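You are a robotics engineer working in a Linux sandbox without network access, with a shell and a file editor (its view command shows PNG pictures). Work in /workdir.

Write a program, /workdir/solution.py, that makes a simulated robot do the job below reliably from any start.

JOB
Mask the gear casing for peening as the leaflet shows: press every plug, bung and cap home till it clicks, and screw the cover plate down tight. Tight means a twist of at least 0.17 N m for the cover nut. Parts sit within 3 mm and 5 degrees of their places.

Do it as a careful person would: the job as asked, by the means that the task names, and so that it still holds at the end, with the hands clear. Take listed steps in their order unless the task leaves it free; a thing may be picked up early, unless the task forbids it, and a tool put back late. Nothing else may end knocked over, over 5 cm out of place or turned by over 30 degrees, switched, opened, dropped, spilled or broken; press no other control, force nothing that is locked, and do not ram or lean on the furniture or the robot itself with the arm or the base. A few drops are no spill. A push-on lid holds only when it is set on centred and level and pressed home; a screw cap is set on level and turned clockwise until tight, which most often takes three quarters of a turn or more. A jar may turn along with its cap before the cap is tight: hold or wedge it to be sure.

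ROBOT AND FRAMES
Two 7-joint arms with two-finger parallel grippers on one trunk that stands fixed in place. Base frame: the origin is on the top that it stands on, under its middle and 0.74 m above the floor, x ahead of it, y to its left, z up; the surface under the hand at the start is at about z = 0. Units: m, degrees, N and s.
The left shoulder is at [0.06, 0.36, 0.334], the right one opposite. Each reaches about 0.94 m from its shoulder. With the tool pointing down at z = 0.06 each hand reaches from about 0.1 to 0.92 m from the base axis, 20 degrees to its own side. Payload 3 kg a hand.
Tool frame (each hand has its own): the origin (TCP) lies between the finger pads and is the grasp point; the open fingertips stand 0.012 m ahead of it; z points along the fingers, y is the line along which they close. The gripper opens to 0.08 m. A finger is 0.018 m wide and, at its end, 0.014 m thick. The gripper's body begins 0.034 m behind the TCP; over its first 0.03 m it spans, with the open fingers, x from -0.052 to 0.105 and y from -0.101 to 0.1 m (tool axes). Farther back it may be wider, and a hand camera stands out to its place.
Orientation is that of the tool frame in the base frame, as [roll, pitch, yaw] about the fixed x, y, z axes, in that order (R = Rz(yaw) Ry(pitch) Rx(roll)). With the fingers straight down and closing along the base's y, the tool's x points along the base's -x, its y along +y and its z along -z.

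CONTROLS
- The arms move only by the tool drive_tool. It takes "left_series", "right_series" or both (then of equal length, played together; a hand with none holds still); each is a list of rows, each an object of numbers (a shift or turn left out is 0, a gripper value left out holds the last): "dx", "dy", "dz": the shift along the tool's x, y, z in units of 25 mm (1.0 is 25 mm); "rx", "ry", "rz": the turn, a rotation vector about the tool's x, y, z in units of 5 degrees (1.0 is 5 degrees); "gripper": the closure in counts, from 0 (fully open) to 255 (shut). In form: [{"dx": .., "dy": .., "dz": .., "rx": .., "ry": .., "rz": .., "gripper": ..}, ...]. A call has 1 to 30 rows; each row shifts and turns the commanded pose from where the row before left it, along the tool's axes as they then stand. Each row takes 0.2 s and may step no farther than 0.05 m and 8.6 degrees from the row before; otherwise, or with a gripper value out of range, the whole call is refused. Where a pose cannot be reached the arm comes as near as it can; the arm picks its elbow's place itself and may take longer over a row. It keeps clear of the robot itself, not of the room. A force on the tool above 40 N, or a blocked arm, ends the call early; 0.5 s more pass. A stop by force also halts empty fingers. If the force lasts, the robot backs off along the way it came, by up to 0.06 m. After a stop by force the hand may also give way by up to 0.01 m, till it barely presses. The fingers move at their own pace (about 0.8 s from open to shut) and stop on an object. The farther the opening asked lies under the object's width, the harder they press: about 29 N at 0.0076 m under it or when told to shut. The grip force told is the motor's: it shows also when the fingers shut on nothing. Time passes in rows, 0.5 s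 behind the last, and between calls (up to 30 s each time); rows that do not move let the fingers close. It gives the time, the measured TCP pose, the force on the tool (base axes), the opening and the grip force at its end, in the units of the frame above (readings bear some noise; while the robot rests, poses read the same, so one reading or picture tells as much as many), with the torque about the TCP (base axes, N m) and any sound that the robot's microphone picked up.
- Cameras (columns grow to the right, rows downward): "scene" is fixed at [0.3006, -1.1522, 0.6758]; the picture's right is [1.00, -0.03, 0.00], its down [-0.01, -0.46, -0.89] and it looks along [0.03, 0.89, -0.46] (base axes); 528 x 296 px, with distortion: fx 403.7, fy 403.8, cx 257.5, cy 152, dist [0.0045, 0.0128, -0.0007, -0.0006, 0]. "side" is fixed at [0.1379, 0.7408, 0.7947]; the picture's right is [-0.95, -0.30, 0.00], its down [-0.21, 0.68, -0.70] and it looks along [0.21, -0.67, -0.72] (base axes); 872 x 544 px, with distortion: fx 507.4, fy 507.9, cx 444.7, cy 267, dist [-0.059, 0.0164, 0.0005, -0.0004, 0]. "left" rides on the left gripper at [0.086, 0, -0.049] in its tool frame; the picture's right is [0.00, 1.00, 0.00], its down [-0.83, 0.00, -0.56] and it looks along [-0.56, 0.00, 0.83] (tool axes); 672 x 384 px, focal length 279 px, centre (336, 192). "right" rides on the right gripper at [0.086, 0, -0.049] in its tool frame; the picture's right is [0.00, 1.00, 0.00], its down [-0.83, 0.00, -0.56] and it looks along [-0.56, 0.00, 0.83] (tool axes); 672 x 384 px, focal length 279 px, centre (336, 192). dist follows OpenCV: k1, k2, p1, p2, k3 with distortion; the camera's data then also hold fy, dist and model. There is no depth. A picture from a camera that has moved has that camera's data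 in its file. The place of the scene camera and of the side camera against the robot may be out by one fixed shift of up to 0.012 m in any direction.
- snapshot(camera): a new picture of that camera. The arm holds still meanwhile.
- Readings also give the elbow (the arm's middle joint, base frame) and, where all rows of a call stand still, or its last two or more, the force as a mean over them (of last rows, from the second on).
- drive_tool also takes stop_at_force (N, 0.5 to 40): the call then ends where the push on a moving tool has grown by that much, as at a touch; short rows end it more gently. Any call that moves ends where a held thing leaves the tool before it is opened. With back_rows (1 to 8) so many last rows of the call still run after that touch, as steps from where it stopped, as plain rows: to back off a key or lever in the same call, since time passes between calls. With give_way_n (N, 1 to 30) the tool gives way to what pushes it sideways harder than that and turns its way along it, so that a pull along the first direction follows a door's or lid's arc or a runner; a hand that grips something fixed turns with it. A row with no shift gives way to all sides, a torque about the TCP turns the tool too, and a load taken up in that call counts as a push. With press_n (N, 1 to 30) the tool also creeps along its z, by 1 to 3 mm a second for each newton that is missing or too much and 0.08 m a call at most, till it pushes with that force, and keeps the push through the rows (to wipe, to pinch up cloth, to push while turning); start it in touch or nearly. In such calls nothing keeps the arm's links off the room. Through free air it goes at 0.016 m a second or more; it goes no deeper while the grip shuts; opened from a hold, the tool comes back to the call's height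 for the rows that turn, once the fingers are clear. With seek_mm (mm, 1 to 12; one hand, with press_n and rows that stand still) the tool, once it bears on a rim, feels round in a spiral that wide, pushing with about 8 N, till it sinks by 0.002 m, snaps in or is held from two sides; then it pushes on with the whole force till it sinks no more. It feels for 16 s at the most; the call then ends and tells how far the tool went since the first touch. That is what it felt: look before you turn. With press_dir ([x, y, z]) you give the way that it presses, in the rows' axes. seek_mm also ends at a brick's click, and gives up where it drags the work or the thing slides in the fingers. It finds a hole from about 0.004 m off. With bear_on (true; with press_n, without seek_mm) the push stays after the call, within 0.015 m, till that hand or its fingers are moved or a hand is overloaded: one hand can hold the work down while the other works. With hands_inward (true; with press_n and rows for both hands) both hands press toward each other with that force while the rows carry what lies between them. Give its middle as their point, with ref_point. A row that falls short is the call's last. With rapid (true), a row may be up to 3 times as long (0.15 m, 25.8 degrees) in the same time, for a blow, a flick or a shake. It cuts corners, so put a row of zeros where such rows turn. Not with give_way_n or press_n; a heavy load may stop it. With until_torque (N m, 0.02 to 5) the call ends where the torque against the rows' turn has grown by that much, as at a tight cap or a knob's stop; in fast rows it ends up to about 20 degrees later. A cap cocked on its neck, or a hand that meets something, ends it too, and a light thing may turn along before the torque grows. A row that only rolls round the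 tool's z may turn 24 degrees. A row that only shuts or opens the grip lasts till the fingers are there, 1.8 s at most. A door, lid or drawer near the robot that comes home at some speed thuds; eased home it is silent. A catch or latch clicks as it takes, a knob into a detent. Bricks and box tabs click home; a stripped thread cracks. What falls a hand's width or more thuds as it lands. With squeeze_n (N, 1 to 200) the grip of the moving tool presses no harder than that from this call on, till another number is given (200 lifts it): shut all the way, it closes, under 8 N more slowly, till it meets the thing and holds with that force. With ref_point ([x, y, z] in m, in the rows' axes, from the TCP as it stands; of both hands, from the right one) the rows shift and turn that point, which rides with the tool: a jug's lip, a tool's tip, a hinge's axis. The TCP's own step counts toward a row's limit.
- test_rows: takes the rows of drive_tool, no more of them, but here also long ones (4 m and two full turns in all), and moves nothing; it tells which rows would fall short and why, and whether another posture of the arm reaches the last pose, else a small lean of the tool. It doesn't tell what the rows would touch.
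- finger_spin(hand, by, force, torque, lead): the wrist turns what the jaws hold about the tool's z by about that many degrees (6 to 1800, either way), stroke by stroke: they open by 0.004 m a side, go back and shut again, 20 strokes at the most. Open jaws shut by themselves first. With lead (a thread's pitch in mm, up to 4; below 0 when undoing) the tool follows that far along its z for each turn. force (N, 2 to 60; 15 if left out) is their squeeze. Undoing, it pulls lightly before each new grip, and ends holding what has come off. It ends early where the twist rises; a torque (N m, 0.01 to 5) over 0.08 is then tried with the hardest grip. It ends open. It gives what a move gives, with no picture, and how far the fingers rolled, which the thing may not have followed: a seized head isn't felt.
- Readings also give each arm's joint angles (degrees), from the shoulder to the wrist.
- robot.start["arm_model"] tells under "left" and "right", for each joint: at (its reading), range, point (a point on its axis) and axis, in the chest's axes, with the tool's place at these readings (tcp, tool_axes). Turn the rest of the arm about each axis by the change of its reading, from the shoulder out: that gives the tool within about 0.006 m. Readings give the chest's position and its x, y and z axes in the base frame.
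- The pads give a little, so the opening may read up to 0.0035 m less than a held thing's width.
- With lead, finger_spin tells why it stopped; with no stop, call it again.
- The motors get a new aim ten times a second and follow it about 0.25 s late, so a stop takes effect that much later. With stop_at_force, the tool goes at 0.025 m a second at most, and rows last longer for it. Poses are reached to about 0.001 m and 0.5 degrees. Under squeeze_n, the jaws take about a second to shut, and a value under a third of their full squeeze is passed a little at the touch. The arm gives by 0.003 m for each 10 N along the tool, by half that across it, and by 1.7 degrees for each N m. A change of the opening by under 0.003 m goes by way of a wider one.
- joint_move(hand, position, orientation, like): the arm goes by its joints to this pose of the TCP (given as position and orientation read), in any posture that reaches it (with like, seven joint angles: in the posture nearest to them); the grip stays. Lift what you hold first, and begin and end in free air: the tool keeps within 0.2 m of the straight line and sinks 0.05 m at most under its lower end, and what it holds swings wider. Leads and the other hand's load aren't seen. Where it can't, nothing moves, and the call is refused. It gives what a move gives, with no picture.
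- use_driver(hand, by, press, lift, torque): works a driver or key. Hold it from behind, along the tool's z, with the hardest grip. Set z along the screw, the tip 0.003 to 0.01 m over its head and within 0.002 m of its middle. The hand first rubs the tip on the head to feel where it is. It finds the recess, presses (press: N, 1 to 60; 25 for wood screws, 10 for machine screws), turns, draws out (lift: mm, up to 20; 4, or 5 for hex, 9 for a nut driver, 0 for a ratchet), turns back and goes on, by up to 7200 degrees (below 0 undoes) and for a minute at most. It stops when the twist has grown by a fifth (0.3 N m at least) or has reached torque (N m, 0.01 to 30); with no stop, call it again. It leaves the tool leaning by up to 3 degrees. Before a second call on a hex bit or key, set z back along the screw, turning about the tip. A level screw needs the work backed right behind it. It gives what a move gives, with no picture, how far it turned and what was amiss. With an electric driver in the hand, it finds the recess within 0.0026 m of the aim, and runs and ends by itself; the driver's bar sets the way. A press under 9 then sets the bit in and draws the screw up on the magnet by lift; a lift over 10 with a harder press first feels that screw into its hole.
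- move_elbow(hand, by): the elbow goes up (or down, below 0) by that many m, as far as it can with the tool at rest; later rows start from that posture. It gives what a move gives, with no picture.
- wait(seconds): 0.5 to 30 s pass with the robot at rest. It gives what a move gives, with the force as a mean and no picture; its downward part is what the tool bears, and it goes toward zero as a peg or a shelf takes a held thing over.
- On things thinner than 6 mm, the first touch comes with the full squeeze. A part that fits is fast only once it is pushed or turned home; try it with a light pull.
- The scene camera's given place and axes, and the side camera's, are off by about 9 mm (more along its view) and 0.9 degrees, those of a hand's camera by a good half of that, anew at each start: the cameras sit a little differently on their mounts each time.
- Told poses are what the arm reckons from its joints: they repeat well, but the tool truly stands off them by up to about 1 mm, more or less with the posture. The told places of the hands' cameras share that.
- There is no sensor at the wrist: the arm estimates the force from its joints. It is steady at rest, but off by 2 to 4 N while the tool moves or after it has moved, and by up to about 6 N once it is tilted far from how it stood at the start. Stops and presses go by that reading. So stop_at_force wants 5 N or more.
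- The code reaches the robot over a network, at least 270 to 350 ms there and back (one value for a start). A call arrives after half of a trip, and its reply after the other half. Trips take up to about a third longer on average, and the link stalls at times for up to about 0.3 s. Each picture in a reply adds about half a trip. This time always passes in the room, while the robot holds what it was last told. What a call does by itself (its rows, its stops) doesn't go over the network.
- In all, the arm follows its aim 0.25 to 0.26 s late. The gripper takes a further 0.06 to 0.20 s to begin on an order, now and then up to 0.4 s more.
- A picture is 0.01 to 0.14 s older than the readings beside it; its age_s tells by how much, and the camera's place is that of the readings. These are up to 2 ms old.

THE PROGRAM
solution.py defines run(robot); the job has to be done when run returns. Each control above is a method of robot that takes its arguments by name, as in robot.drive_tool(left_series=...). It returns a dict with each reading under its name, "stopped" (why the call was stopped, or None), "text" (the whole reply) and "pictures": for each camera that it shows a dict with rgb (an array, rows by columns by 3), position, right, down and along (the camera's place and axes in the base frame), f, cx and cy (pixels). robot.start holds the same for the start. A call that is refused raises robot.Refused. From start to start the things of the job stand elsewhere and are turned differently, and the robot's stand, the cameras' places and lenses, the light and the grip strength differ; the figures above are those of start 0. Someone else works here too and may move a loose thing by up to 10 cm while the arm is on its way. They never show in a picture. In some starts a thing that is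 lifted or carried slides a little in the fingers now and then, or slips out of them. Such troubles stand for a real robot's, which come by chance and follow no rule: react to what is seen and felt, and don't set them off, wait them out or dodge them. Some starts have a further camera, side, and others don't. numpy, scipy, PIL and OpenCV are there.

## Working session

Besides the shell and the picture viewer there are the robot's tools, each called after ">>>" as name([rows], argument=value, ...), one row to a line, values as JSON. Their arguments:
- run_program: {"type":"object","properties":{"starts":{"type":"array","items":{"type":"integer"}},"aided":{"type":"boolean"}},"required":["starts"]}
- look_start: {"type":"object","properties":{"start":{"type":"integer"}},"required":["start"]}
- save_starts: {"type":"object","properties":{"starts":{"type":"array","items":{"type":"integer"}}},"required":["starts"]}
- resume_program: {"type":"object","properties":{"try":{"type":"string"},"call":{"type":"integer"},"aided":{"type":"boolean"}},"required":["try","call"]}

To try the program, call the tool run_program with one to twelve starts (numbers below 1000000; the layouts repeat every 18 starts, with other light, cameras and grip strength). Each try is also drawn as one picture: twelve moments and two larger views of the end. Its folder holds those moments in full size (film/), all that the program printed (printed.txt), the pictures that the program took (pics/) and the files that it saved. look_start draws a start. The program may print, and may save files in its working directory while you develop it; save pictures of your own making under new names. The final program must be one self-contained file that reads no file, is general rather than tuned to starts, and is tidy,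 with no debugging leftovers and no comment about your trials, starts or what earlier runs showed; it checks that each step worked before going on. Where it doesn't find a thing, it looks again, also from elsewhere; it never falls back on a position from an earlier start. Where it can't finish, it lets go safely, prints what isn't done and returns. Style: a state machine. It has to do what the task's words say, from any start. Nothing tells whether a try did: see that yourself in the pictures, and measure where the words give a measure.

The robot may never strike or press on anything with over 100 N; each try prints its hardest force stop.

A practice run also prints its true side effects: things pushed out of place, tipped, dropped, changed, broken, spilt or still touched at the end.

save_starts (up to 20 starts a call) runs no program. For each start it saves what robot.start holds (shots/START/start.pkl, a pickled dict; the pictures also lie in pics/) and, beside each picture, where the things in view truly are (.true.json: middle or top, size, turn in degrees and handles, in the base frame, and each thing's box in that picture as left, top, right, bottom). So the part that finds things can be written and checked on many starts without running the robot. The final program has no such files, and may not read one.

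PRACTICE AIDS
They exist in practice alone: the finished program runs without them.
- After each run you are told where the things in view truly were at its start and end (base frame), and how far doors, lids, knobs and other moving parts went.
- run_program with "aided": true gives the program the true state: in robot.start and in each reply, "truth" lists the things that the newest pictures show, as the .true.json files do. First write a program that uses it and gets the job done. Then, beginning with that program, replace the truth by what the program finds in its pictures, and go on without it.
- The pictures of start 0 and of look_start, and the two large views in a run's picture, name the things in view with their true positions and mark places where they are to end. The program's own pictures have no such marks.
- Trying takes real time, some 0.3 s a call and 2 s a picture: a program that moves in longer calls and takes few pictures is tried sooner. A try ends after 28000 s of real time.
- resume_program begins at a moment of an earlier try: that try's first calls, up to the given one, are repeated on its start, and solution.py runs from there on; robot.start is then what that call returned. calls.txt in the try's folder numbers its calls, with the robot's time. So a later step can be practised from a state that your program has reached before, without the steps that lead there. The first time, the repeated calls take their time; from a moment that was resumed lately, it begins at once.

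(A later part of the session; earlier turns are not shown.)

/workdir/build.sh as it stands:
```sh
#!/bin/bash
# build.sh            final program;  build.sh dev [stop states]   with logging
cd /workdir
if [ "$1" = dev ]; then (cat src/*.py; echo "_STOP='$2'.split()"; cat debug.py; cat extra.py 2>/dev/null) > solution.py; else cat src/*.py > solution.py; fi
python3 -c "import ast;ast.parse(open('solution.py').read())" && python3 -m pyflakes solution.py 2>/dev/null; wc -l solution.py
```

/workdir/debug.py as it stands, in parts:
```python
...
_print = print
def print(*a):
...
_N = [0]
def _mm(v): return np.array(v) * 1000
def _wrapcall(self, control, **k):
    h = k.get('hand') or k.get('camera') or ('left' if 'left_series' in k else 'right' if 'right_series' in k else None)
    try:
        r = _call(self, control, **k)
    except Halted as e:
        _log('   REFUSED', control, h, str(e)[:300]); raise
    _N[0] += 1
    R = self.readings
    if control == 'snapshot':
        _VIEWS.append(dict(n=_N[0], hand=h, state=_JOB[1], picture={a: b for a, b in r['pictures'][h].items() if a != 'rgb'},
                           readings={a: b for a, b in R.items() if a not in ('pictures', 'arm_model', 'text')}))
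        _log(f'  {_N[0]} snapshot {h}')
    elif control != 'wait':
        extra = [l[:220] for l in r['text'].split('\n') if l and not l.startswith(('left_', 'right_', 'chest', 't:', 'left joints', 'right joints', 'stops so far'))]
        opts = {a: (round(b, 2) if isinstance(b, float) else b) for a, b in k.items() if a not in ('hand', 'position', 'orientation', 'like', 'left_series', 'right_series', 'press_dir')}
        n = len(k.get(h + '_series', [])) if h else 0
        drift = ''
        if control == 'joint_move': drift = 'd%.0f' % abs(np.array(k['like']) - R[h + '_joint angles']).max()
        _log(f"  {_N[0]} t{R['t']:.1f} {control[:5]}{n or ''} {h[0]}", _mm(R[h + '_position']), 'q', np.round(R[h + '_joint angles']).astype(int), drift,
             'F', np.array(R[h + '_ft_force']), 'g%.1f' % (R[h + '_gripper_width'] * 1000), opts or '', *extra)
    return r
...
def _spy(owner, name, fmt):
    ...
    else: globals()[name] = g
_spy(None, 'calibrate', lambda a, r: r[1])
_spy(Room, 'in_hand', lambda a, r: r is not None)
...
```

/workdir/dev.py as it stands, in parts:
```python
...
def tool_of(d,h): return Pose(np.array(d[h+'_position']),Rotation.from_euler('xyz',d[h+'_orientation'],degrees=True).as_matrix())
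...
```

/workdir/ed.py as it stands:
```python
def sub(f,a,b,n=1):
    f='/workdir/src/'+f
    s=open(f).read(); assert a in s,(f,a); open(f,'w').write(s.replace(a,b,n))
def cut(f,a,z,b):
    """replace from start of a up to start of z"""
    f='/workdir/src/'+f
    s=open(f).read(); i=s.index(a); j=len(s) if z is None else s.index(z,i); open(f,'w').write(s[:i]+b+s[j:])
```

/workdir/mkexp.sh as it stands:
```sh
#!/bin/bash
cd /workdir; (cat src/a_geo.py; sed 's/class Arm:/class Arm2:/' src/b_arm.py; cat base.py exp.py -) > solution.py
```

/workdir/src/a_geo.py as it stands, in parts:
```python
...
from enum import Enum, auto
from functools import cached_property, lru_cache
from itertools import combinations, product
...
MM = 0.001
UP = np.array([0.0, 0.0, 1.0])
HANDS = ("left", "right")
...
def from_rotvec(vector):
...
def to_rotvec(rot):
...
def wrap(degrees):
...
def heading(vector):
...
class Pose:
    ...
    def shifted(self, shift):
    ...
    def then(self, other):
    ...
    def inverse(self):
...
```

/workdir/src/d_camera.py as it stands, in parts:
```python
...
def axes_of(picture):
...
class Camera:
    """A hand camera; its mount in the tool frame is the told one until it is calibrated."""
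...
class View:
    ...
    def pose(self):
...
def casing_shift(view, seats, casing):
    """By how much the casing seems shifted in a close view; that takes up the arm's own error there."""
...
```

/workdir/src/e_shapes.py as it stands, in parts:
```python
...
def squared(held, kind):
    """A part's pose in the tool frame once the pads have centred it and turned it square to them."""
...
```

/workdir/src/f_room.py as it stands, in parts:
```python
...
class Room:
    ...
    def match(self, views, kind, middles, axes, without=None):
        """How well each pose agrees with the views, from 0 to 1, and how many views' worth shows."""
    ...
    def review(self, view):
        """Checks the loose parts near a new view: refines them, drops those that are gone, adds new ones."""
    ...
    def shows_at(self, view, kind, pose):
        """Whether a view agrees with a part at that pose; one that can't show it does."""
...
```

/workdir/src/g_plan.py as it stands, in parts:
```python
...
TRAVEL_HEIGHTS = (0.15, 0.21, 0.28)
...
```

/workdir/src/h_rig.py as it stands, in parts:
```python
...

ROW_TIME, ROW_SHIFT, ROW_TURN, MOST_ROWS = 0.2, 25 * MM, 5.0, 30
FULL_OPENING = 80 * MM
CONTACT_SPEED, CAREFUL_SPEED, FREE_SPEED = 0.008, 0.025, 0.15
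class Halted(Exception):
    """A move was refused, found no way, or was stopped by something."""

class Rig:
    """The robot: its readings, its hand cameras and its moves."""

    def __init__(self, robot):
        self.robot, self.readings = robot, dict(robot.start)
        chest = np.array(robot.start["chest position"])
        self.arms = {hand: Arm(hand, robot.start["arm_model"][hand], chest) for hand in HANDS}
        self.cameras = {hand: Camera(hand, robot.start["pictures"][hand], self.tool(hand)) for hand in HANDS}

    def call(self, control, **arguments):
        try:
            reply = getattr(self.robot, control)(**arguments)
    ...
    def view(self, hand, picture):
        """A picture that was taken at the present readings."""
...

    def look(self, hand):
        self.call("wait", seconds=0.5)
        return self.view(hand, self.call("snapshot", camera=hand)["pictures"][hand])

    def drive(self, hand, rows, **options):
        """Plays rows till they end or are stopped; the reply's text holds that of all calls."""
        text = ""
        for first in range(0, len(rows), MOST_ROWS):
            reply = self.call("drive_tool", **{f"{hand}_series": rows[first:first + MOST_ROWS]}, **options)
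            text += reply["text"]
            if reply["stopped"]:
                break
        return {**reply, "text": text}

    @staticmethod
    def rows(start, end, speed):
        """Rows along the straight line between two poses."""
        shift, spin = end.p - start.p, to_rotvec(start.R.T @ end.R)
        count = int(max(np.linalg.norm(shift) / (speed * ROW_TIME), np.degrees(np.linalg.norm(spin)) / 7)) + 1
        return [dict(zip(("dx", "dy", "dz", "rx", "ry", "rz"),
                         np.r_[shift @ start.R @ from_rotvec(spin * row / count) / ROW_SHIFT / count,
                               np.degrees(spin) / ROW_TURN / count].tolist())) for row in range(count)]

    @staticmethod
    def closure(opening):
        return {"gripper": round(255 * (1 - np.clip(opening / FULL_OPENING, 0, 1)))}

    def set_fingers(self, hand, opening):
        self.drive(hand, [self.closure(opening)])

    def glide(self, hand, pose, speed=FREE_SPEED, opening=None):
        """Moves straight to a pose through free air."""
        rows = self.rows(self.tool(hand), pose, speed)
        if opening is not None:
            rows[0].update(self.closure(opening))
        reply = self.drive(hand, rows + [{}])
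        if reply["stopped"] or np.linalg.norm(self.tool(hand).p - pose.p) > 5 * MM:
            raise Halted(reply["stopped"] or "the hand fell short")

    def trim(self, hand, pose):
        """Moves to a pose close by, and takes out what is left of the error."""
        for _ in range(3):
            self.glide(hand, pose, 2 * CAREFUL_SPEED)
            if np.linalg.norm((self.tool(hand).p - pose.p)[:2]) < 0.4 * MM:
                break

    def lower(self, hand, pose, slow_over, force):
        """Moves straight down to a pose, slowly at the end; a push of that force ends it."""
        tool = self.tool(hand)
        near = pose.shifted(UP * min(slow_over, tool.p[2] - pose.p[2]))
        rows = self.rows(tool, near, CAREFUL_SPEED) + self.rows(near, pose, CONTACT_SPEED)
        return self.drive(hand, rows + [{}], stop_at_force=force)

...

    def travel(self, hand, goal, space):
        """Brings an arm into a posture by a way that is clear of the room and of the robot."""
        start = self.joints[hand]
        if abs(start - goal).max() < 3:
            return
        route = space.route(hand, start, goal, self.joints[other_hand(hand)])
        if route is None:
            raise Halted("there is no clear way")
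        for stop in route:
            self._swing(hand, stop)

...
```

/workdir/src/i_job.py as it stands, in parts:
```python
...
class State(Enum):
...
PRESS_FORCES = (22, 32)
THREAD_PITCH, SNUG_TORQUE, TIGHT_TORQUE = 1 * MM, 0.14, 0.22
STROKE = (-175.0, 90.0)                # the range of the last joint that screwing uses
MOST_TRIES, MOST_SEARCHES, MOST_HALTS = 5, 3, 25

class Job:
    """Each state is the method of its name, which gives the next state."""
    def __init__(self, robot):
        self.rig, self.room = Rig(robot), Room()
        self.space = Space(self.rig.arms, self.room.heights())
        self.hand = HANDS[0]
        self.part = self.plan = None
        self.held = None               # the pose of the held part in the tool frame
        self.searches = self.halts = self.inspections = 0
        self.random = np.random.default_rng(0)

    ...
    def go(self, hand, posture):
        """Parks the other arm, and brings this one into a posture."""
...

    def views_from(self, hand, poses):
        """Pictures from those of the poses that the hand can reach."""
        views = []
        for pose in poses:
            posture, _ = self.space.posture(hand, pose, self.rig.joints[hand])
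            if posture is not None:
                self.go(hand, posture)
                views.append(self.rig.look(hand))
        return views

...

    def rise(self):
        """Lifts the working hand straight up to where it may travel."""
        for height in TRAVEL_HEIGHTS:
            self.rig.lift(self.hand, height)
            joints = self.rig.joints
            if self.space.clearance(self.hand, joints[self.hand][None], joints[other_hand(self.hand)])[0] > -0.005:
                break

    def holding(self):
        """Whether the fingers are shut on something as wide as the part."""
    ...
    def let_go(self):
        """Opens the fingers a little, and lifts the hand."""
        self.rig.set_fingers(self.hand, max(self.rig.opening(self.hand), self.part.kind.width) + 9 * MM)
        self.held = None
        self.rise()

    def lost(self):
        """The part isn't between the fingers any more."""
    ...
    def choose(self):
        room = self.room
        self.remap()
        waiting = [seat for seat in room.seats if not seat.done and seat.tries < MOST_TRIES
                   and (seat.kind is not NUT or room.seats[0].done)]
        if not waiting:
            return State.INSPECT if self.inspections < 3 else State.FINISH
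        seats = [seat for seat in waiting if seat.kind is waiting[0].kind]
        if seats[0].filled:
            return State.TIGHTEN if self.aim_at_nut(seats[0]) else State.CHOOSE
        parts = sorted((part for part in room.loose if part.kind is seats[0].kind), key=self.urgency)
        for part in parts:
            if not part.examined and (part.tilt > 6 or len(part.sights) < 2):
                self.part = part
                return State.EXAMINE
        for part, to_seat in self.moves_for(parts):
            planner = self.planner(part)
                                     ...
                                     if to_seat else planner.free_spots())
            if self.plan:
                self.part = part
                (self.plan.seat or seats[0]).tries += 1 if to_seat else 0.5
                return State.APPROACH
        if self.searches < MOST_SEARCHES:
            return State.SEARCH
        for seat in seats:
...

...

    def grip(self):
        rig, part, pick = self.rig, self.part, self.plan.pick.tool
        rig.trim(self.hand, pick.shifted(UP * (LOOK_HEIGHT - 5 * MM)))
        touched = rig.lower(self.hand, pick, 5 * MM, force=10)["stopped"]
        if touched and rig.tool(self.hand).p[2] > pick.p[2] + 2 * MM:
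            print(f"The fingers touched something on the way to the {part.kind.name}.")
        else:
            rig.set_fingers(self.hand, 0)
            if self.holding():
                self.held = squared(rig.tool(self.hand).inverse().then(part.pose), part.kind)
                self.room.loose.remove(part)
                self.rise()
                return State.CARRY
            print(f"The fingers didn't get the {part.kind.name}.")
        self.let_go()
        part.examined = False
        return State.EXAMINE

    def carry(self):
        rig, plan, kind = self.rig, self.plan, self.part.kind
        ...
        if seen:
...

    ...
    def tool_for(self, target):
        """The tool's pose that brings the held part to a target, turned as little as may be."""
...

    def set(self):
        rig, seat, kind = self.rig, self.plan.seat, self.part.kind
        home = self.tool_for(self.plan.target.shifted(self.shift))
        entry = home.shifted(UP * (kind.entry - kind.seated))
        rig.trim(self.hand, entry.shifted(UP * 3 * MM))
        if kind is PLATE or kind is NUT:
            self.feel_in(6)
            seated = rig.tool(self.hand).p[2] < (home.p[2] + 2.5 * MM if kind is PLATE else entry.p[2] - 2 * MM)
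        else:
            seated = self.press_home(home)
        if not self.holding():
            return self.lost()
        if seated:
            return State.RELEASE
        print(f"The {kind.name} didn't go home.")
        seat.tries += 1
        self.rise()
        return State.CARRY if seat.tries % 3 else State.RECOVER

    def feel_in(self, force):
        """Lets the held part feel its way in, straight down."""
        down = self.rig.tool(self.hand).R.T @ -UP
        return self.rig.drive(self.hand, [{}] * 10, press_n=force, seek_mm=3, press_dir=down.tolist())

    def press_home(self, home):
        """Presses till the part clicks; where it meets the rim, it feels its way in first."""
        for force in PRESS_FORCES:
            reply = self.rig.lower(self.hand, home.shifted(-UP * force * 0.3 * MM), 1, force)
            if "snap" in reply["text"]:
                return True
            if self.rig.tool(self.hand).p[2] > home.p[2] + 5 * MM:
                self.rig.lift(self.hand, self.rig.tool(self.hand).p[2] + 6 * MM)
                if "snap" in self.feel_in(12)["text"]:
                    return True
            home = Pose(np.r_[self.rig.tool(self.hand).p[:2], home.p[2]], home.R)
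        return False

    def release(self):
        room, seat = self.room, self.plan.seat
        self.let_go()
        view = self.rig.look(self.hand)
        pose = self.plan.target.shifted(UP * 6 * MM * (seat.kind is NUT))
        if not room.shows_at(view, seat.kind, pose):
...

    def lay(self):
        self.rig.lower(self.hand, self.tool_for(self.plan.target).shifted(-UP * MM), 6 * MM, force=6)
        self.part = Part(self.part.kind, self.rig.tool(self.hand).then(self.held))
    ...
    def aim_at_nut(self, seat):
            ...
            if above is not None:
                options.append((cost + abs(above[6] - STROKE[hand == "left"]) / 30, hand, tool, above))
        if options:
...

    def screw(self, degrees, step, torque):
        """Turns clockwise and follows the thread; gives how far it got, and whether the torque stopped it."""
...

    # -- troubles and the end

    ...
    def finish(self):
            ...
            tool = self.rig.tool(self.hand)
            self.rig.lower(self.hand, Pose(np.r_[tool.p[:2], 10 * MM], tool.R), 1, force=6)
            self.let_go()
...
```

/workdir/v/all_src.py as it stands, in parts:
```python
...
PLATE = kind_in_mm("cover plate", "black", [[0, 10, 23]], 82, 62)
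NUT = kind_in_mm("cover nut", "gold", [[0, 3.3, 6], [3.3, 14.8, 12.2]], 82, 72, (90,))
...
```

```bash
cd /workdir && python3 - <<'E'
from dev import *
import re
V=pickle.load(open('runs/013_start0/views.pkl','rb'))
L={int(m.group(1)):np.array(m.group(3).split(),float) for m in (re.match(r'\s+(\d+) t\S+ (\w+) . \[([^\]]*)\]',l) for l in open('runs/013_start0/log.txt')) if m}
st=pickle.load(open('shots/0/start.pkl','rb'))
cams={h:Camera(h,st['pictures'][h],tool_of(st,h)) for h in HANDS}
for v in V:
    h=v['hand']; t=tool_of(v['readings'],h); R=axes_of(v['picture'])@cams[h].told.R.T
    print(v['n'],h[0],t.p*1000-L[v['n']-2], (np.array(v['picture']['position'])-R@cams[h].told.p-t.p)*1000, v['readings'][h+'_gripper_force'])
E
grep -m3 "seek_mm" runs/013_start0/log.txt | cut -c150-; tail -5 runs/013_start0/calls.txt
```

```text
6 r [ 0.2  0.4 -0. ] [-0.08 -0.16  0.51] 0.1
9 r [-0.1  0.   0.4] [-0.19  0.11  0.23] 0.0
12 r [ 0.1 -0.2 -0.1] [-0.02 -0.04 -0.  ] 0.1
15 r [ 0.  -0.1 -0.1] [ 0.52 -0.11  0.26] 0.1
18 r [0.  0.  0.1] [ 1.04 -0.66  0.47] 0.1
21 r [-0.2  0.1  0. ] [ 0.2  -0.04  0.09] 0.0
24 r [0.1 0.1 0.2] [-0.86 -0.94  0.17] 0.1
29 l [-0.3  0.9 -0.1] [0.02 0.01 0.21] 0.0
32 l [ 0.  -0.1  0. ] [-0.11  0.07 -0.15] 0.0
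35 l [0.3 0.4 0.1] [-0.    0.31  0.23] 0.0
38 l [-0.2  0.1 -0.1] [ 0.11  0.05 -0.03] 0.0
41 l [ 0.1 -0.1  0.4] [-0.57  0.39 -0.12] 0.0
44 l [ 0.   0.1 -0.1] [-0.07 -0.11 -0.09] 0.0
47 l [0.1 0.1 0. ] [ 0.43  0.45 -0.09] 0.1
51 l [ 0.1 -0.   0.1] [-0.76  0.73  0.18] 0.0
61 l [0.1 0.2 0.2] [ 0.15 -0.03 -0.27] 28.9
67 l [ 0.   0.  -0.1] [-0.06  0.2  -0.07] 0.0
71 l [ 0.   0.2 -0.3] [-0.48  0.31  0.06] 0.1
81 l [0.1 0.  0.1] [ 0.01 -0.07 -0.01] 28.9
87 l [ 0.   0.  -0.2] [0.13 0.24 0.13] 0.1
91 l [0.1 0.  0.2] [0.05 0.29 0.19] 0.0
101 l [ 0.  -0.1  0.2] [ 0.14 -0.08  0.28] 29.1
107 l [-0.  -0.1 -0.2] [-0.03 -0.03  0.09] 0.1
111 l [ 0.  0. -0.] [0.14 0.16 0.06] 0.1
ince the first touch: [0.0004, -0.0013, -0.0002] stopped in row 10 (left hand): it sank and bears again, or is held from two sides; the commanded pose is now the measured one
e the first touch: [0.0, 0.0, 0.0] stopped in row 10 (left hand): it sank and bears again, or is held from two sides; the commanded pose is now the measured one
ce the first touch: [0.0, 0.0, 0.0] stopped in row 10 (left hand): it sank and bears again, or is held from two sides; the commanded pose is now the measured one
2159 3432.4 s drive_tool
2160 3433.4 s drive_tool
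2161 3434.4 s drive_tool
2162 3435.4 s drive_tool
2163 3436.4 s drive_tool
```

```bash
cd /workdir && python3 - <<'E'
from ed import *
sub('h_rig.py','''self.tool(hand)) for hand in HANDS}

    def call''','''self.tool(hand)) for hand in HANDS}
        self.aims = {hand: self.tool(hand) for hand in HANDS}      # the commanded poses, from which rows start

    def call''')
cut('h_rig.py','    def look(self','    def travel(','''    def look(self, hand):
        return self.view(hand, self.call("snapshot", camera=hand)["pictures"][hand])

    def drive(self, hand, rows, **options):
        """Plays rows till they end or are stopped; the reply's text holds that of all calls."""
        text = ""
        for first in range(0, len(rows), MOST_ROWS):
            some = rows[first:first + MOST_ROWS]
            reply = self.call("drive_tool", **{f"{hand}_series": some}, **options)
            text += reply["text"]
            self.aims[hand] = reduce(Pose.then, map(step_of, some), self.aims[hand])
            if reply["stopped"] or "press_n" in options or self.lag(hand) > 15 * MM:
                self.aims[hand] = self.tool(hand)
                break
        return {**reply, "text": text}

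    def lag(self, hand):
        return np.linalg.norm(self.tool(hand).p - self.aims[hand].p)

    def glide(self, hand, pose, opening=None):
        """Moves straight to a pose through free air, while the fingers go to that opening."""
        reply = self.drive(hand, rows_between(self.aims[hand], pose, FREE_SPEED, opening) + [{}])
        if reply["stopped"] or np.linalg.norm(self.tool(hand).p - pose.p) > 5 * MM:
            raise Halted(reply["stopped"] or "the hand fell short")

    def lower(self, hand, pose, slow_over, force, opening=None):
        """Moves over a pose and straight down to it, slowly at the end; a push of that force ends it."""
        drop = max(self.aims[hand].p[2] - pose.p[2] - 4 * MM, 0)
        over, near = pose.shifted(UP * drop), pose.shifted(UP * min(slow_over, drop))
        rows = (rows_between(self.aims[hand], over, CAREFUL_SPEED if drop > slow_over else CONTACT_SPEED, opening)
                + rows_between(over, near, CAREFUL_SPEED) + rows_between(near, pose, CONTACT_SPEED))
        return self.drive(hand, rows + [{}], stop_at_force=force)

    def lift(self, hand, height, opening=None):
        """Moves straight up to that height, once the fingers are at that opening."""
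        aim = self.aims[hand]
        rows = [] if opening is None else [closure(opening)]
        if aim.p[2] < height - MM:
            rows += rows_between(aim, Pose(np.r_[aim.p[:2], height], aim.R), FREE_SPEED) + [{}]
        if rows:
            self.drive(hand, rows)

''')
sub('h_rig.py','''        else:
            if reply["stopped"]:
''','''        else:
            self.aims[hand] = self.tool(hand) if reply["stopped"] else pose
            if reply["stopped"]:
''')
sub('h_rig.py','''class Rig:''','''def closure(opening):
    """A row that only moves the fingers."""
    return {"gripper": round(255 * (1 - np.clip(opening / FULL_OPENING, 0, 1)))}


def step_of(row):
    """The shift and turn that a row stands for."""
    values = np.array([row.get(name, 0.0) for name in ROW_NAMES])
    return Pose(values[:3] * ROW_SHIFT, from_rotvec(np.radians(values[3:] * ROW_TURN)))


def rows_between(start, end, speed, opening=None):
    """Rows along the straight line between two poses."""
    shift, spin = (end.p - start.p) @ start.R, to_rotvec(start.R.T @ end.R)
    count = int(np.ceil(max(np.linalg.norm(shift) / (speed * ROW_TIME), np.degrees(np.linalg.norm(spin)) / 7) - 0.01))
    fingers = {} if opening is None else closure(opening)
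    return [dict(zip(ROW_NAMES, np.r_[shift @ from_rotvec(spin * row / count) / ROW_SHIFT / count,
                                      np.degrees(spin) / ROW_TURN / count].tolist()), **fingers)
            for row in range(count)]


def twist(degrees, step, lead=0.0):
    """Rows that turn the tool clockwise about its z, while it follows a thread of that lead."""
    count = int(abs(degrees) / step) + 1
    return [{"rz": degrees / count / ROW_TURN, "dz": degrees / count / 360 * lead / ROW_SHIFT}] * count


class Rig:''')
sub('h_rig.py','ROW_TIME, ROW_SHIFT,','ROW_NAMES = ("dx", "dy", "dz", "rx", "ry", "rz")\nROW_TIME, ROW_SHIFT,')
sub('a_geo.py','cached_property, lru_cache','cached_property, lru_cache, reduce')

sub('i_job.py','''                self.go(hand, posture)
                views.append(self.rig.look(hand))''','''                views.append(self.view_from(hand, posture))''')
sub('i_job.py','''    def views_from(''','''    def view_from(self, hand, posture):
        self.go(hand, posture)
        self.rig.call("wait", seconds=0.5)
        return self.rig.look(hand)

    def views_from(''')
sub('i_job.py','''            self.go(hand, posture)
            self.room.review(self.rig.look(hand))''','''            self.room.review(self.view_from(hand, posture))''')
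sub('i_job.py','''    def rise(self):
        """Lifts the working hand straight up to where it may travel."""
        for height in TRAVEL_HEIGHTS:
            self.rig.lift(self.hand, height)
            joints = self.rig.joints
''','''    def rise(self, opening=None):
        """Sets the fingers, and lifts the working hand straight up to where it may travel."""
        for height in TRAVEL_HEIGHTS:
            self.rig.lift(self.hand, height, opening)
            joints, opening = self.rig.joints, None
''')
sub('i_job.py','''        self.rig.set_fingers(self.hand, max(self.rig.opening(self.hand), self.part.kind.width) + 9 * MM)
        self.held = None
        self.rise()
''','''        self.held = None
        self.rise(self.part.kind.width + 8 * MM)
''')
sub('i_job.py','''        if self.plan:
            if abs(self.plan.pick.opening - plan.pick.opening) > MM:
                rig.set_fingers(plan.hand, self.plan.pick.opening)
            return State.GRIP''','''        if self.plan:
            return State.GRIP''')
cut('i_job.py','    def grip(self):','    def carry(','''    def grip(self):
        rig, part, pick = self.rig, self.part, self.plan.pick
        touched = rig.lower(self.hand, pick.tool, 5 * MM, 10, pick.opening)["stopped"]
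        tool = rig.tool(self.hand)
        if touched and tool.p[2] > pick.tool.p[2] + 2 * MM:
            print(f"The fingers touched something on the way to the {part.kind.name}.")
        else:
            rig.drive(self.hand, [closure(0)])
            if self.holding():
                self.held = squared(tool.inverse().then(part.pose), part.kind)
                self.room.loose.remove(part)
                self.rise()
                return State.CARRY
            print(f"The fingers didn't get the {part.kind.name}.")
        self.rise(pick.opening)
        part.examined = False
        return State.EXAMINE

''')
cut('i_job.py','    def set(self):','    def release(','''    def set(self):
        rig, seat, kind = self.rig, self.plan.seat, self.part.kind
        home = self.tool_for(self.plan.target.shifted(self.shift))
        seated = self.slip_on(home) if kind in (PLATE, NUT) else self.press_home(home)
        if not self.holding():
            return self.lost()
        if seated:
            return State.RELEASE
        print(f"The {kind.name} didn't go home.")
        seat.tries += 1
        self.rise()
        return State.CARRY if seat.tries % 3 else State.RECOVER

    def height_over(self, home):
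        return self.rig.tool(self.hand).p[2] - home.p[2]

    def feel_in(self, force):
        """Eases off, and lets the held part feel its way in, straight down."""
        self.rig.lift(self.hand, self.rig.tool(self.hand).p[2] + 3 * MM)
        down = self.rig.tool(self.hand).R.T @ -UP
        return self.rig.drive(self.hand, [{}] * 10, press_n=force, seek_mm=3, press_dir=down.tolist())

    def slip_on(self, home):
        """Lowers the plate over its studs, or a nut onto the start of its thread."""
        kind = self.part.kind
        rest = home.shifted(UP * NUT_START * (kind is NUT))
        self.rig.lower(self.hand, rest.shifted(-UP * 1.5 * MM), kind.entry - kind.seated + 4 * MM, 7)
        if self.height_over(rest) > 1.5 * MM:
            self.feel_in(6)
        return self.height_over(rest) < 2 * MM

    def press_home(self, home):
        """Presses till the part clicks; where it meets the rim, it feels its way in first."""
        kind = self.part.kind
        for force in PRESS_FORCES:
            deep = home.shifted(-UP * force * 0.27 * MM)
            reply = self.rig.lower(self.hand, deep, kind.entry - kind.seated + home.p[2] - deep.p[2] + 2 * MM, force)
            if "snap" in reply["text"] or self.height_over(home) > 5 * MM and "snap" in self.feel_in(12)["text"]:
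                return True
            home = Pose(np.r_[self.rig.tool(self.hand).p[:2], home.p[2]], home.R)
        return False

''')
sub('i_job.py','UP * 6 * MM * (seat.kind is NUT))','UP * NUT_START * (seat.kind is NUT))')
cut('i_job.py','    def screw(self','    # -- troubles','''    def stroke(self, start, degrees, step, torque):
        """Turns the nut, then opens, goes back to the start of the stroke and grips again.

        Gives how far it turned, and whether the torque stopped it.
        """
        rig, hand = self.rig, self.hand
        wrist = rig.joints[hand][6]
        stopped = bool(rig.drive(hand, twist(degrees, step, THREAD_PITCH), until_torque=torque)["stopped"])
        if stopped:
            rolled = abs(rig.joints[hand][6] - wrist)
            degrees = rolled + wrap(heading(start.R[:, 0]) - heading(rig.tool(hand).R[:, 0]) - rolled)
        back = twist(-degrees, 23)
        there = reduce(Pose.then, map(step_of, back), rig.aims[hand])
        rig.drive(hand, [closure(self.plan.pick.opening)] + back + rows_between(there, start, CAREFUL_SPEED)
                  + [{}, closure(0)])
        return degrees, stopped

    def tighten(self):
        rig, plan, hand = self.rig, self.plan, self.plan.hand
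        self.go(hand, plan.pick.above)
        rig.glide(hand, plan.pick.tool.shifted(UP * 25 * MM), plan.pick.opening)
        start = plan.pick.tool.shifted(casing_shift(rig.look(hand), self.room.seats, self.room.casing))
        rig.lower(hand, start, 3 * MM, 10)
        rig.drive(hand, [closure(0)])
        travel, turned, stops = self.part.pose.p[2] - plan.target.p[2], 0.0, 0
        for _ in range(MOST_STROKES):
            if stops == 3 or turned > 10 * 360 or not self.holding():
                break
            sunk = min(travel, (turned + STROKE_ANGLE * (not stops)) / 360 * THREAD_PITCH)
            degrees, stopped = self.stroke(start.shifted(-UP * sunk),
                                           *((45, 3, TIGHT_TORQUE) if stops else (STROKE_ANGLE, 23, SNUG_TORQUE)))
            turned, stops = turned + degrees, stops + 1 if stopped else 0
        self.let_go()
        self.part.pose = plan.target
        plan.seat.done = stops == 3 and self.room.shows_at(rig.look(hand), NUT, plan.target)
        return State.CHOOSE

''')
sub('i_job.py','''THREAD_PITCH, SNUG_TORQUE, TIGHT_TORQUE = 1 * MM, 0.14, 0.22
STROKE = (-175.0, 90.0)                # the range of the last joint that screwing uses
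''','''THREAD_PITCH, NUT_START = 1 * MM, 6.3 * MM      # a nut's thread takes so far over its seat
SNUG_TORQUE, TIGHT_TORQUE = 0.2, 0.24
STROKE_ANGLE, MOST_STROKES = 270, 24
STROKE_START = {"left": 85, "right": -175}      # of the last joint
''')
sub('i_job.py','STROKE[hand == "left"]','STROKE_START[hand]')
sub('i_job.py',', 6 * MM, force=6)',', 6 * MM, 6)')
sub('i_job.py',', 1, force=6)',', 1, 6)')
s=open('debug.py').read()
s=s.replace("    _N[0] += 1\n","    _N[0] += 1\n    if r['t'] > 1500: _print('WATCHDOG'); raise SystemError\n")
s=s.replace("'g%.1f' % (R[h + '_gripper_width'] * 1000)","'g%.1f/%.0f' % (R[h + '_gripper_width'] * 1000, R[h + '_gripper_force']), 'e', _mm(R[h + '_position'] - _TGT(self, h, k, control))")
s=s.replace("def _wrapcall","def _TGT(self, h, k, control):\n    return np.array(k['position']) if control == 'joint_move' else reduce(Pose.then, map(step_of, k[h + '_series']), self.aims[h]).p\ndef _wrapcall")
s=s.replace("extra = [l[:220] for","extra = [l.replace('; the commanded pose is now the measured one', '').replace('stopped in row', 'STOP').replace(' hand)', ')').replace('tool went since the first touch', 'went')[:150] for")
s=s.replace("_spy(None, 'calibrate'","_spy(Job, 'stroke', lambda a, r: (round(r[0]), r[1], a[0].rig.readings[a[0].hand + '_torque'][2]))\n_spy(None, 'calibrate'")
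open('debug.py','w').write(s)
E
cat > extra.py <<'E'
_survey = Job.survey
def _s2(self):
    s = _survey(self)
    for h in HANDS: self.rig.drive(h, [closure(0)])
    return s
Job.survey = _s2
E
./build.sh dev choose
```

```text
2118 solution.py
```

>>> run_program(starts=[1,2,3,4,5,6])

```text
start 1: the program ran to its end; ended at 10 s after 6 calls; force stops 0; side effects: none; picture: runs/014_start1/film.png
truly, at the start (base frame, m): cover plate middle [0.292, -0.265, 0.009], turned 0.0 degrees; small plug middle [0.247, 0.419, 0.017], turned 103.0 degrees; small plug middle [0.207, 0.099, 0.017], turned 157.0 degrees; small plug middle [0.513, 0.182, 0.017], turned -136.0 degrees; small plug middle [0.244, 0.372, 0.017], turned 27.0 degrees; small plug middle [0.218, 0.029, 0.017], turned -54.0 degrees; small plug middle [0.466, 0.286, 0.02], turned -19.0 degrees; wide plug middle [0.489, 0.232, 0.011], turned -74.0 degrees; wide plug middle [0.266, 0.192, 0.017], turned -56.0 degrees; large bung middle [0.152, -0.069, 0.017], turned 17.0 degrees; small bung middle [0.553, -0.31, 0.017], turned -13.0 degrees; stud cap middle [0.484, 0.123, 0.011], turned -171.0 degrees; stud cap middle [0.254, -0.449, 0.011], turned -89.0 degrees; stud cap middle [0.209, -0.188, 0.011], turned -20.0 degrees; stud cap middle [0.494, -0.196, 0.011], turned -18.0 degrees; cover nut middle [0.503, -0.047, 0.008], turned 136.0 degrees
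truly, at the end (base frame, m): cover plate middle [0.292, -0.265, 0.009], turned 0.0 degrees; small plug middle [0.247, 0.419, 0.017], turned 103.0 degrees; small plug middle [0.207, 0.099, 0.017], turned 157.0 degrees; small plug middle [0.513, 0.182, 0.017], turned -136.0 degrees; small plug middle [0.244, 0.372, 0.017], turned 27.0 degrees; small plug middle [0.218, 0.029, 0.017], turned -54.0 degrees; small plug middle [0.466, 0.286, 0.02], turned -19.0 degrees; wide plug middle [0.489, 0.232, 0.011], turned -74.0 degrees; wide plug middle [0.266, 0.192, 0.017], turned -56.0 degrees; large bung middle [0.152, -0.069, 0.017], turned 17.0 degrees; small bung middle [0.553, -0.31, 0.017], turned -13.0 degrees; stud cap middle [0.484, 0.123, 0.011], turned -171.0 degrees; stud cap middle [0.254, -0.449, 0.011], turned -89.0 degrees; stud cap middle [0.209, -0.188, 0.011], turned -20.0 degrees; stud cap middle [0.494, -0.196, 0.011], turned -18.0 degrees; cover nut middle [0.503, -0.047, 0.008], turned 136.0 degrees
inting_down(yaw, tilt))
           ~~~~~~~~~~~~~~~^^^^^^^^^^^^^^^^^^^^^^^^^^^^^^^^^^^^^^^^^^^^^^^^^^^^^^^^^^^^^^^^^^^^^^^^^^^^^^^^^^^
                                  for (x, y, z, tilt), (dx, dy, yaw) in zip(WIDE_VIEWS, offsets)])
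                                  ^^^^^^^^^^^^^^^^^^^^^^^^^^^^^^^^^^^^^^^^^^^^^^^^^^^^^^^^^^^^^^^^
  File "solution.py", line 1676, in views_from
    views.append(self.view_from(hand, posture))
                 ~~~~~~~~~~~~~~^^^^^^^^^^^^^^^
  File "solution.py", line 1668, in view_from
    return self.rig.look(hand)
           ~~~~~~~~~~~~~^^^^^^
  File "solution.py", line 1532, in look
    return self.view(hand, self.call("snapshot", camera=hand)["pictures"][hand])
                           ~~~~~~~~~^^^^^^^^^^^^^^^^^^^^^^^^^
  File "solution.py", line 2053, in _wrapcall
    if r['t'] > 1500: _print('WATCHDOG'); raise SystemError
       ~^^^^^
KeyError: 't'

start 2: the program ran to its end; ended at 10 s after 6 calls; force stops 0; side effects: none; picture: runs/014_start2/film.png
truly, at the start (base frame, m): cover plate middle [0.32, -0.065, 0.009], turned -84.0 degrees; small plug middle [0.456, 0.556, 0.029], turned -102.0 degrees; small plug middle [0.429, 0.486, 0.029], turned -77.0 degrees; small plug middle [0.297, 0.455, 0.017], turned -158.0 degrees; small plug middle [0.336, 0.653, 0.008], turned -176.0 degrees; small plug middle [0.414, 0.624, 0.029], turned -12.0 degrees; small plug middle [0.468, 0.599, 0.017], turned 134.0 degrees; wide plug middle [0.474, 0.377, 0.011], turned -133.0 degrees; wide plug middle [0.385, 0.663, 0.017], turned 41.0 degrees; large bung middle [0.46, -0.027, 0.021], turned 178.0 degrees; small bung middle [0.46, -0.144, 0.021], turned 73.0 degrees; stud cap middle [0.482, 0.183, 0.011], turned -41.0 degrees; stud cap middle [0.192, -0.027, 0.011], turned 54.0 degrees; stud cap middle [0.211, -0.212, 0.011], turned 39.0 degrees; stud cap middle [0.38, -0.013, 0.015], turned -148.0 degrees; cover nut middle [0.083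, 0.115, 0.008], turned 28.0 degrees
truly, at the end (base frame, m): cover plate middle [0.32, -0.065, 0.009], turned -84.0 degrees; small plug middle [0.456, 0.556, 0.029], turned -102.0 degrees; small plug middle [0.429, 0.486, 0.029], turned -77.0 degrees; small plug middle [0.297, 0.455, 0.017], turned -158.0 degrees; small plug middle [0.336, 0.653, 0.008], turned -176.0 degrees; small plug middle [0.414, 0.624, 0.029], turned -12.0 degrees; small plug middle [0.468, 0.599, 0.017], turned 134.0 degrees; wide plug middle [0.474, 0.377, 0.011], turned -133.0 degrees; wide plug middle [0.385, 0.663, 0.017], turned 41.0 degrees; large bung middle [0.46, -0.027, 0.021], turned 178.0 degrees; small bung middle [0.46, -0.144, 0.021], turned 73.0 degrees; stud cap middle [0.482, 0.183, 0.011], turned -41.0 degrees; stud cap middle [0.192, -0.027, 0.011], turned 54.0 degrees; stud cap middle [0.211, -0.212, 0.011], turned 39.0 degrees; stud cap middle [0.38, -0.013, 0.015], turned -148.0 degrees; cover nut middle [0.083, 0.115, 0.008], turned 28.0 degrees
inting_down(yaw, tilt))
           ~~~~~~~~~~~~~~~^^^^^^^^^^^^^^^^^^^^^^^^^^^^^^^^^^^^^^^^^^^^^^^^^^^^^^^^^^^^^^^^^^^^^^^^^^^^^^^^^^^
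                                  for (x, y, z, tilt), (dx, dy, yaw) in zip(WIDE_VIEWS, offsets)])
                                  ^^^^^^^^^^^^^^^^^^^^^^^^^^^^^^^^^^^^^^^^^^^^^^^^^^^^^^^^^^^^^^^^
  File "solution.py", line 1676, in views_from
    views.append(self.view_from(hand, posture))
                 ~~~~~~~~~~~~~~^^^^^^^^^^^^^^^
  File "solution.py", line 1668, in view_from
    return self.rig.look(hand)
           ~~~~~~~~~~~~~^^^^^^
  File "solution.py", line 1532, in look
    return self.view(hand, self.call("snapshot", camera=hand)["pictures"][hand])
                           ~~~~~~~~~^^^^^^^^^^^^^^^^^^^^^^^^^
  File "solution.py", line 2053, in _wrapcall
    if r['t'] > 1500: _print('WATCHDOG'); raise SystemError
       ~^^^^^
KeyError: 't'

start 3: the program ran to its end; ended at 12 s after 6 calls; force stops 0; side effects: none; picture: runs/014_start3/film.png
truly, at the start (base frame, m): cover plate middle [0.242, -0.143, 0.009], turned 131.0 degrees; small plug middle [0.187, 0.179, 0.027], turned 84.0 degrees; small plug middle [0.203, 0.464, 0.017], turned -131.0 degrees; small plug middle [0.157, 0.1, 0.017], turned 15.0 degrees; small plug middle [0.464, 0.39, 0.017], turned 135.0 degrees; small plug middle [0.411, 0.429, 0.017], turned -11.0 degrees; small plug middle [0.222, 0.297, 0.017], turned 57.0 degrees; wide plug middle [0.334, 0.348, 0.029], turned 141.0 degrees; wide plug middle [0.403, 0.479, 0.017], turned -179.0 degrees; large bung middle [0.335, -0.369, 0.017], turned 160.0 degrees; small bung middle [0.326, -0.189, 0.021], turned -90.0 degrees; stud cap middle [0.433, 0.122, 0.011], turned -176.0 degrees; stud cap middle [0.465, -0.167, 0.011], turned 44.0 degrees; stud cap middle [0.081, -0.043, 0.011], turned 115.0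 degrees; stud cap middle [0.333, -0.096, 0.015], turned 25.0 degrees; cover nut middle [0.575, -0.256, 0.008], turned 7.0 degrees
truly, at the end (base frame, m): cover plate middle [0.242, -0.143, 0.009], turned 131.0 degrees; small plug middle [0.187, 0.179, 0.027], turned 84.0 degrees; small plug middle [0.203, 0.464, 0.017], turned -131.0 degrees; small plug middle [0.157, 0.1, 0.017], turned 15.0 degrees; small plug middle [0.464, 0.39, 0.017], turned 135.0 degrees; small plug middle [0.411, 0.429, 0.017], turned -11.0 degrees; small plug middle [0.222, 0.297, 0.017], turned 57.0 degrees; wide plug middle [0.334, 0.348, 0.029], turned 141.0 degrees; wide plug middle [0.403, 0.479, 0.017], turned -179.0 degrees; large bung middle [0.335, -0.369, 0.017], turned 160.0 degrees; small bung middle [0.326, -0.189, 0.021], turned -90.0 degrees; stud cap middle [0.433, 0.122, 0.011], turned -176.0 degrees; stud cap middle [0.465, -0.167, 0.011], turned 44.0 degrees; stud cap middle [0.081, -0.043, 0.011], turned 115.0 degrees; stud cap middle [0.333, -0.096, 0.015], turned 25.0 degrees; cover nut middle [0.575, -0.256, 0.008], turned 7.0 degrees
inting_down(yaw, tilt))
           ~~~~~~~~~~~~~~~^^^^^^^^^^^^^^^^^^^^^^^^^^^^^^^^^^^^^^^^^^^^^^^^^^^^^^^^^^^^^^^^^^^^^^^^^^^^^^^^^^^
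                                  for (x, y, z, tilt), (dx, dy, yaw) in zip(WIDE_VIEWS, offsets)])
                                  ^^^^^^^^^^^^^^^^^^^^^^^^^^^^^^^^^^^^^^^^^^^^^^^^^^^^^^^^^^^^^^^^
  File "solution.py", line 1676, in views_from
    views.append(self.view_from(hand, posture))
                 ~~~~~~~~~~~~~~^^^^^^^^^^^^^^^
  File "solution.py", line 1668, in view_from
    return self.rig.look(hand)
           ~~~~~~~~~~~~~^^^^^^
  File "solution.py", line 1532, in look
    return self.view(hand, self.call("snapshot", camera=hand)["pictures"][hand])
                           ~~~~~~~~~^^^^^^^^^^^^^^^^^^^^^^^^^
  File "solution.py", line 2053, in _wrapcall
    if r['t'] > 1500: _print('WATCHDOG'); raise SystemError
       ~^^^^^
KeyError: 't'

start 4: the program ran to its end; ended at 11 s after 6 calls; force stops 0; side effects: none; picture: runs/014_start4/film.png
truly, at the start (base frame, m): cover plate middle [0.296, -0.302, 0.005], turned 96.0 degrees; small plug middle [0.343, 0.586, 0.008], turned 179.0 degrees; small plug middle [0.33, 0.423, 0.029], turned -68.0 degrees; small plug middle [0.286, 0.637, 0.017], turned 59.0 degrees; small plug middle [0.438, 0.562, 0.017], turned 146.0 degrees; small plug middle [0.431, 0.243, 0.017], turned -10.0 degrees; small plug middle [0.376, 0.428, 0.017], turned 138.0 degrees; wide plug middle [0.154, 0.486, 0.017], turned 108.0 degrees; wide plug middle [0.471, 0.457, 0.017], turned -112.0 degrees; large bung middle [0.378, -0.094, 0.021], turned -168.0 degrees; small bung middle [0.165, 0.049, 0.017], turned 48.0 degrees; stud cap middle [0.442, 0.088, 0.011], turned -94.0 degrees; stud cap middle [0.141, -0.156, 0.011], turned 164.0 degrees; stud cap middle [0.201, -0.162, 0.015], turned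 156.0 degrees; stud cap middle [0.288, 0.042, 0.011], turned 157.0 degrees; cover nut middle [0.47, -0.067, 0.008], turned -18.0 degrees
truly, at the end (base frame, m): cover plate middle [0.296, -0.302, 0.005], turned 96.0 degrees; small plug middle [0.343, 0.586, 0.008], turned 179.0 degrees; small plug middle [0.33, 0.423, 0.029], turned -68.0 degrees; small plug middle [0.286, 0.637, 0.017], turned 59.0 degrees; small plug middle [0.438, 0.562, 0.017], turned 146.0 degrees; small plug middle [0.431, 0.243, 0.017], turned -10.0 degrees; small plug middle [0.376, 0.428, 0.017], turned 138.0 degrees; wide plug middle [0.154, 0.486, 0.017], turned 108.0 degrees; wide plug middle [0.471, 0.457, 0.017], turned -112.0 degrees; large bung middle [0.378, -0.094, 0.021], turned -168.0 degrees; small bung middle [0.165, 0.049, 0.017], turned 48.0 degrees; stud cap middle [0.442, 0.088, 0.011], turned -94.0 degrees; stud cap middle [0.141, -0.156, 0.011], turned 164.0 degrees; stud cap middle [0.201, -0.162, 0.015], turned 156.0 degrees; stud cap middle [0.288, 0.042, 0.011], turned 157.0 degrees; cover nut middle [0.47, -0.067, 0.008], turned -18.0 degrees
inting_down(yaw, tilt))
           ~~~~~~~~~~~~~~~^^^^^^^^^^^^^^^^^^^^^^^^^^^^^^^^^^^^^^^^^^^^^^^^^^^^^^^^^^^^^^^^^^^^^^^^^^^^^^^^^^^
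                                  for (x, y, z, tilt), (dx, dy, yaw) in zip(WIDE_VIEWS, offsets)])
                                  ^^^^^^^^^^^^^^^^^^^^^^^^^^^^^^^^^^^^^^^^^^^^^^^^^^^^^^^^^^^^^^^^
  File "solution.py", line 1676, in views_from
    views.append(self.view_from(hand, posture))
                 ~~~~~~~~~~~~~~^^^^^^^^^^^^^^^
  File "solution.py", line 1668, in view_from
    return self.rig.look(hand)
           ~~~~~~~~~~~~~^^^^^^
  File "solution.py", line 1532, in look
    return self.view(hand, self.call("snapshot", camera=hand)["pictures"][hand])
                           ~~~~~~~~~^^^^^^^^^^^^^^^^^^^^^^^^^
  File "solution.py", line 2053, in _wrapcall
    if r['t'] > 1500: _print('WATCHDOG'); raise SystemError
       ~^^^^^
KeyError: 't'

start 5: the program ran to its end; ended at 12 s after 6 calls; force stops 0; side effects: none; picture: runs/014_start5/film.png
truly, at the start (base frame, m): cover plate middle [0.305, -0.117, 0.009], turned 1.0 degrees; small plug middle [0.44, 0.529, 0.017], turned -73.0 degrees; small plug middle [0.218, 0.268, 0.01], turned -72.0 degrees; small plug middle [0.27, 0.589, 0.017], turned 127.0 degrees; small plug middle [0.237, 0.506, 0.017], turned 18.0 degrees; small plug middle [0.202, 0.34, 0.017], turned 178.0 degrees; small plug middle [0.17, 0.263, 0.008], turned 97.0 degrees; wide plug middle [0.482, 0.497, 0.017], turned 167.0 degrees; wide plug middle [0.472, 0.351, 0.011], turned 152.0 degrees; large bung middle [0.165, 0.005, 0.017], turned 97.0 degrees; small bung middle [0.444, -0.196, 0.021], turned 91.0 degrees; stud cap middle [0.146, -0.089, 0.011], turned -103.0 degrees; stud cap middle [0.512, 0.024, 0.011], turned -79.0 degrees; stud cap middle [0.466, 0.256, 0.011], turned 19.0 degrees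; stud cap middle [0.294, -0.249, 0.015], turned 26.0 degrees; cover nut middle [0.394, -0.302, 0.008], turned 69.0 degrees
truly, at the end (base frame, m): cover plate middle [0.305, -0.117, 0.009], turned 1.0 degrees; small plug middle [0.44, 0.529, 0.017], turned -73.0 degrees; small plug middle [0.218, 0.268, 0.01], turned -72.0 degrees; small plug middle [0.27, 0.589, 0.017], turned 127.0 degrees; small plug middle [0.237, 0.506, 0.017], turned 18.0 degrees; small plug middle [0.202, 0.34, 0.017], turned 178.0 degrees; small plug middle [0.17, 0.263, 0.008], turned 97.0 degrees; wide plug middle [0.482, 0.497, 0.017], turned 167.0 degrees; wide plug middle [0.472, 0.351, 0.011], turned 152.0 degrees; large bung middle [0.165, 0.005, 0.017], turned 97.0 degrees; small bung middle [0.444, -0.196, 0.021], turned 91.0 degrees; stud cap middle [0.146, -0.089, 0.011], turned -103.0 degrees; stud cap middle [0.512, 0.024, 0.011], turned -79.0 degrees; stud cap middle [0.466, 0.256, 0.011], turned 19.0 degrees; stud cap middle [0.294, -0.249, 0.015], turned 26.0 degrees; cover nut middle [0.394, -0.302, 0.008], turned 69.0 degrees
inting_down(yaw, tilt))
           ~~~~~~~~~~~~~~~^^^^^^^^^^^^^^^^^^^^^^^^^^^^^^^^^^^^^^^^^^^^^^^^^^^^^^^^^^^^^^^^^^^^^^^^^^^^^^^^^^^
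                                  for (x, y, z, tilt), (dx, dy, yaw) in zip(WIDE_VIEWS, offsets)])
                                  ^^^^^^^^^^^^^^^^^^^^^^^^^^^^^^^^^^^^^^^^^^^^^^^^^^^^^^^^^^^^^^^^
  File "solution.py", line 1676, in views_from
    views.append(self.view_from(hand, posture))
                 ~~~~~~~~~~~~~~^^^^^^^^^^^^^^^
  File "solution.py", line 1668, in view_from
    return self.rig.look(hand)
           ~~~~~~~~~~~~~^^^^^^
  File "solution.py", line 1532, in look
    return self.view(hand, self.call("snapshot", camera=hand)["pictures"][hand])
                           ~~~~~~~~~^^^^^^^^^^^^^^^^^^^^^^^^^
  File "solution.py", line 2053, in _wrapcall
    if r['t'] > 1500: _print('WATCHDOG'); raise SystemError
       ~^^^^^
KeyError: 't'

start 6: the program ran to its end; ended at 12 s after 6 calls; force stops 0; side effects: none; picture: runs/014_start6/film.png
truly, at the start (base frame, m): cover plate middle [0.443, -0.296, 0.009], turned 12.0 degrees; small plug middle [0.202, 0.241, 0.017], turned -63.0 degrees; small plug middle [0.345, 0.258, 0.029], turned -7.0 degrees; small plug middle [0.461, 0.34, 0.017], turned -141.0 degrees; small plug middle [0.465, 0.007, 0.017], turned 145.0 degrees; small plug middle [0.271, 0.292, 0.029], turned -113.0 degrees; small plug middle [0.487, 0.088, 0.017], turned 83.0 degrees; wide plug middle [0.404, 0.27, 0.029], turned 41.0 degrees; wide plug middle [0.413, 0.143, 0.017], turned 30.0 degrees; large bung middle [0.498, -0.198, 0.017], turned -178.0 degrees; small bung middle [0.194, -0.33, 0.017], turned 85.0 degrees; stud cap middle [0.129, -0.196, 0.011], turned -140.0 degrees; stud cap middle [0.458, -0.417, 0.015], turned 113.0 degrees; stud cap middle [0.264, -0.422, 0.015], turned -88.0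 degrees; stud cap middle [0.374, -0.212, 0.011], turned 84.0 degrees; cover nut middle [0.576, -0.268, 0.008], turned 66.0 degrees
truly, at the end (base frame, m): cover plate middle [0.443, -0.296, 0.009], turned 12.0 degrees; small plug middle [0.202, 0.241, 0.017], turned -63.0 degrees; small plug middle [0.345, 0.258, 0.029], turned -7.0 degrees; small plug middle [0.461, 0.34, 0.017], turned -141.0 degrees; small plug middle [0.465, 0.007, 0.017], turned 145.0 degrees; small plug middle [0.271, 0.292, 0.029], turned -113.0 degrees; small plug middle [0.487, 0.088, 0.017], turned 83.0 degrees; wide plug middle [0.404, 0.27, 0.029], turned 41.0 degrees; wide plug middle [0.413, 0.143, 0.017], turned 30.0 degrees; large bung middle [0.498, -0.198, 0.017], turned -178.0 degrees; small bung middle [0.194, -0.33, 0.017], turned 85.0 degrees; stud cap middle [0.129, -0.196, 0.011], turned -140.0 degrees; stud cap middle [0.458, -0.417, 0.015], turned 113.0 degrees; stud cap middle [0.264, -0.422, 0.015], turned -88.0 degrees; stud cap middle [0.374, -0.212, 0.011], turned 84.0 degrees; cover nut middle [0.576, -0.268, 0.008], turned 66.0 degrees
inting_down(yaw, tilt))
           ~~~~~~~~~~~~~~~^^^^^^^^^^^^^^^^^^^^^^^^^^^^^^^^^^^^^^^^^^^^^^^^^^^^^^^^^^^^^^^^^^^^^^^^^^^^^^^^^^^
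                                  for (x, y, z, tilt), (dx, dy, yaw) in zip(WIDE_VIEWS, offsets)])
                                  ^^^^^^^^^^^^^^^^^^^^^^^^^^^^^^^^^^^^^^^^^^^^^^^^^^^^^^^^^^^^^^^^
  File "solution.py", line 1676, in views_from
    views.append(self.view_from(hand, posture))
                 ~~~~~~~~~~~~~~^^^^^^^^^^^^^^^
  File "solution.py", line 1668, in view_from
    return self.rig.look(hand)
           ~~~~~~~~~~~~~^^^^^^
  File "solution.py", line 1532, in look
    return self.view(hand, self.call("snapshot", camera=hand)["pictures"][hand])
                           ~~~~~~~~~^^^^^^^^^^^^^^^^^^^^^^^^^
  File "solution.py", line 2053, in _wrapcall
    if r['t'] > 1500: _print('WATCHDOG'); raise SystemError
       ~^^^^^
KeyError: 't'
```

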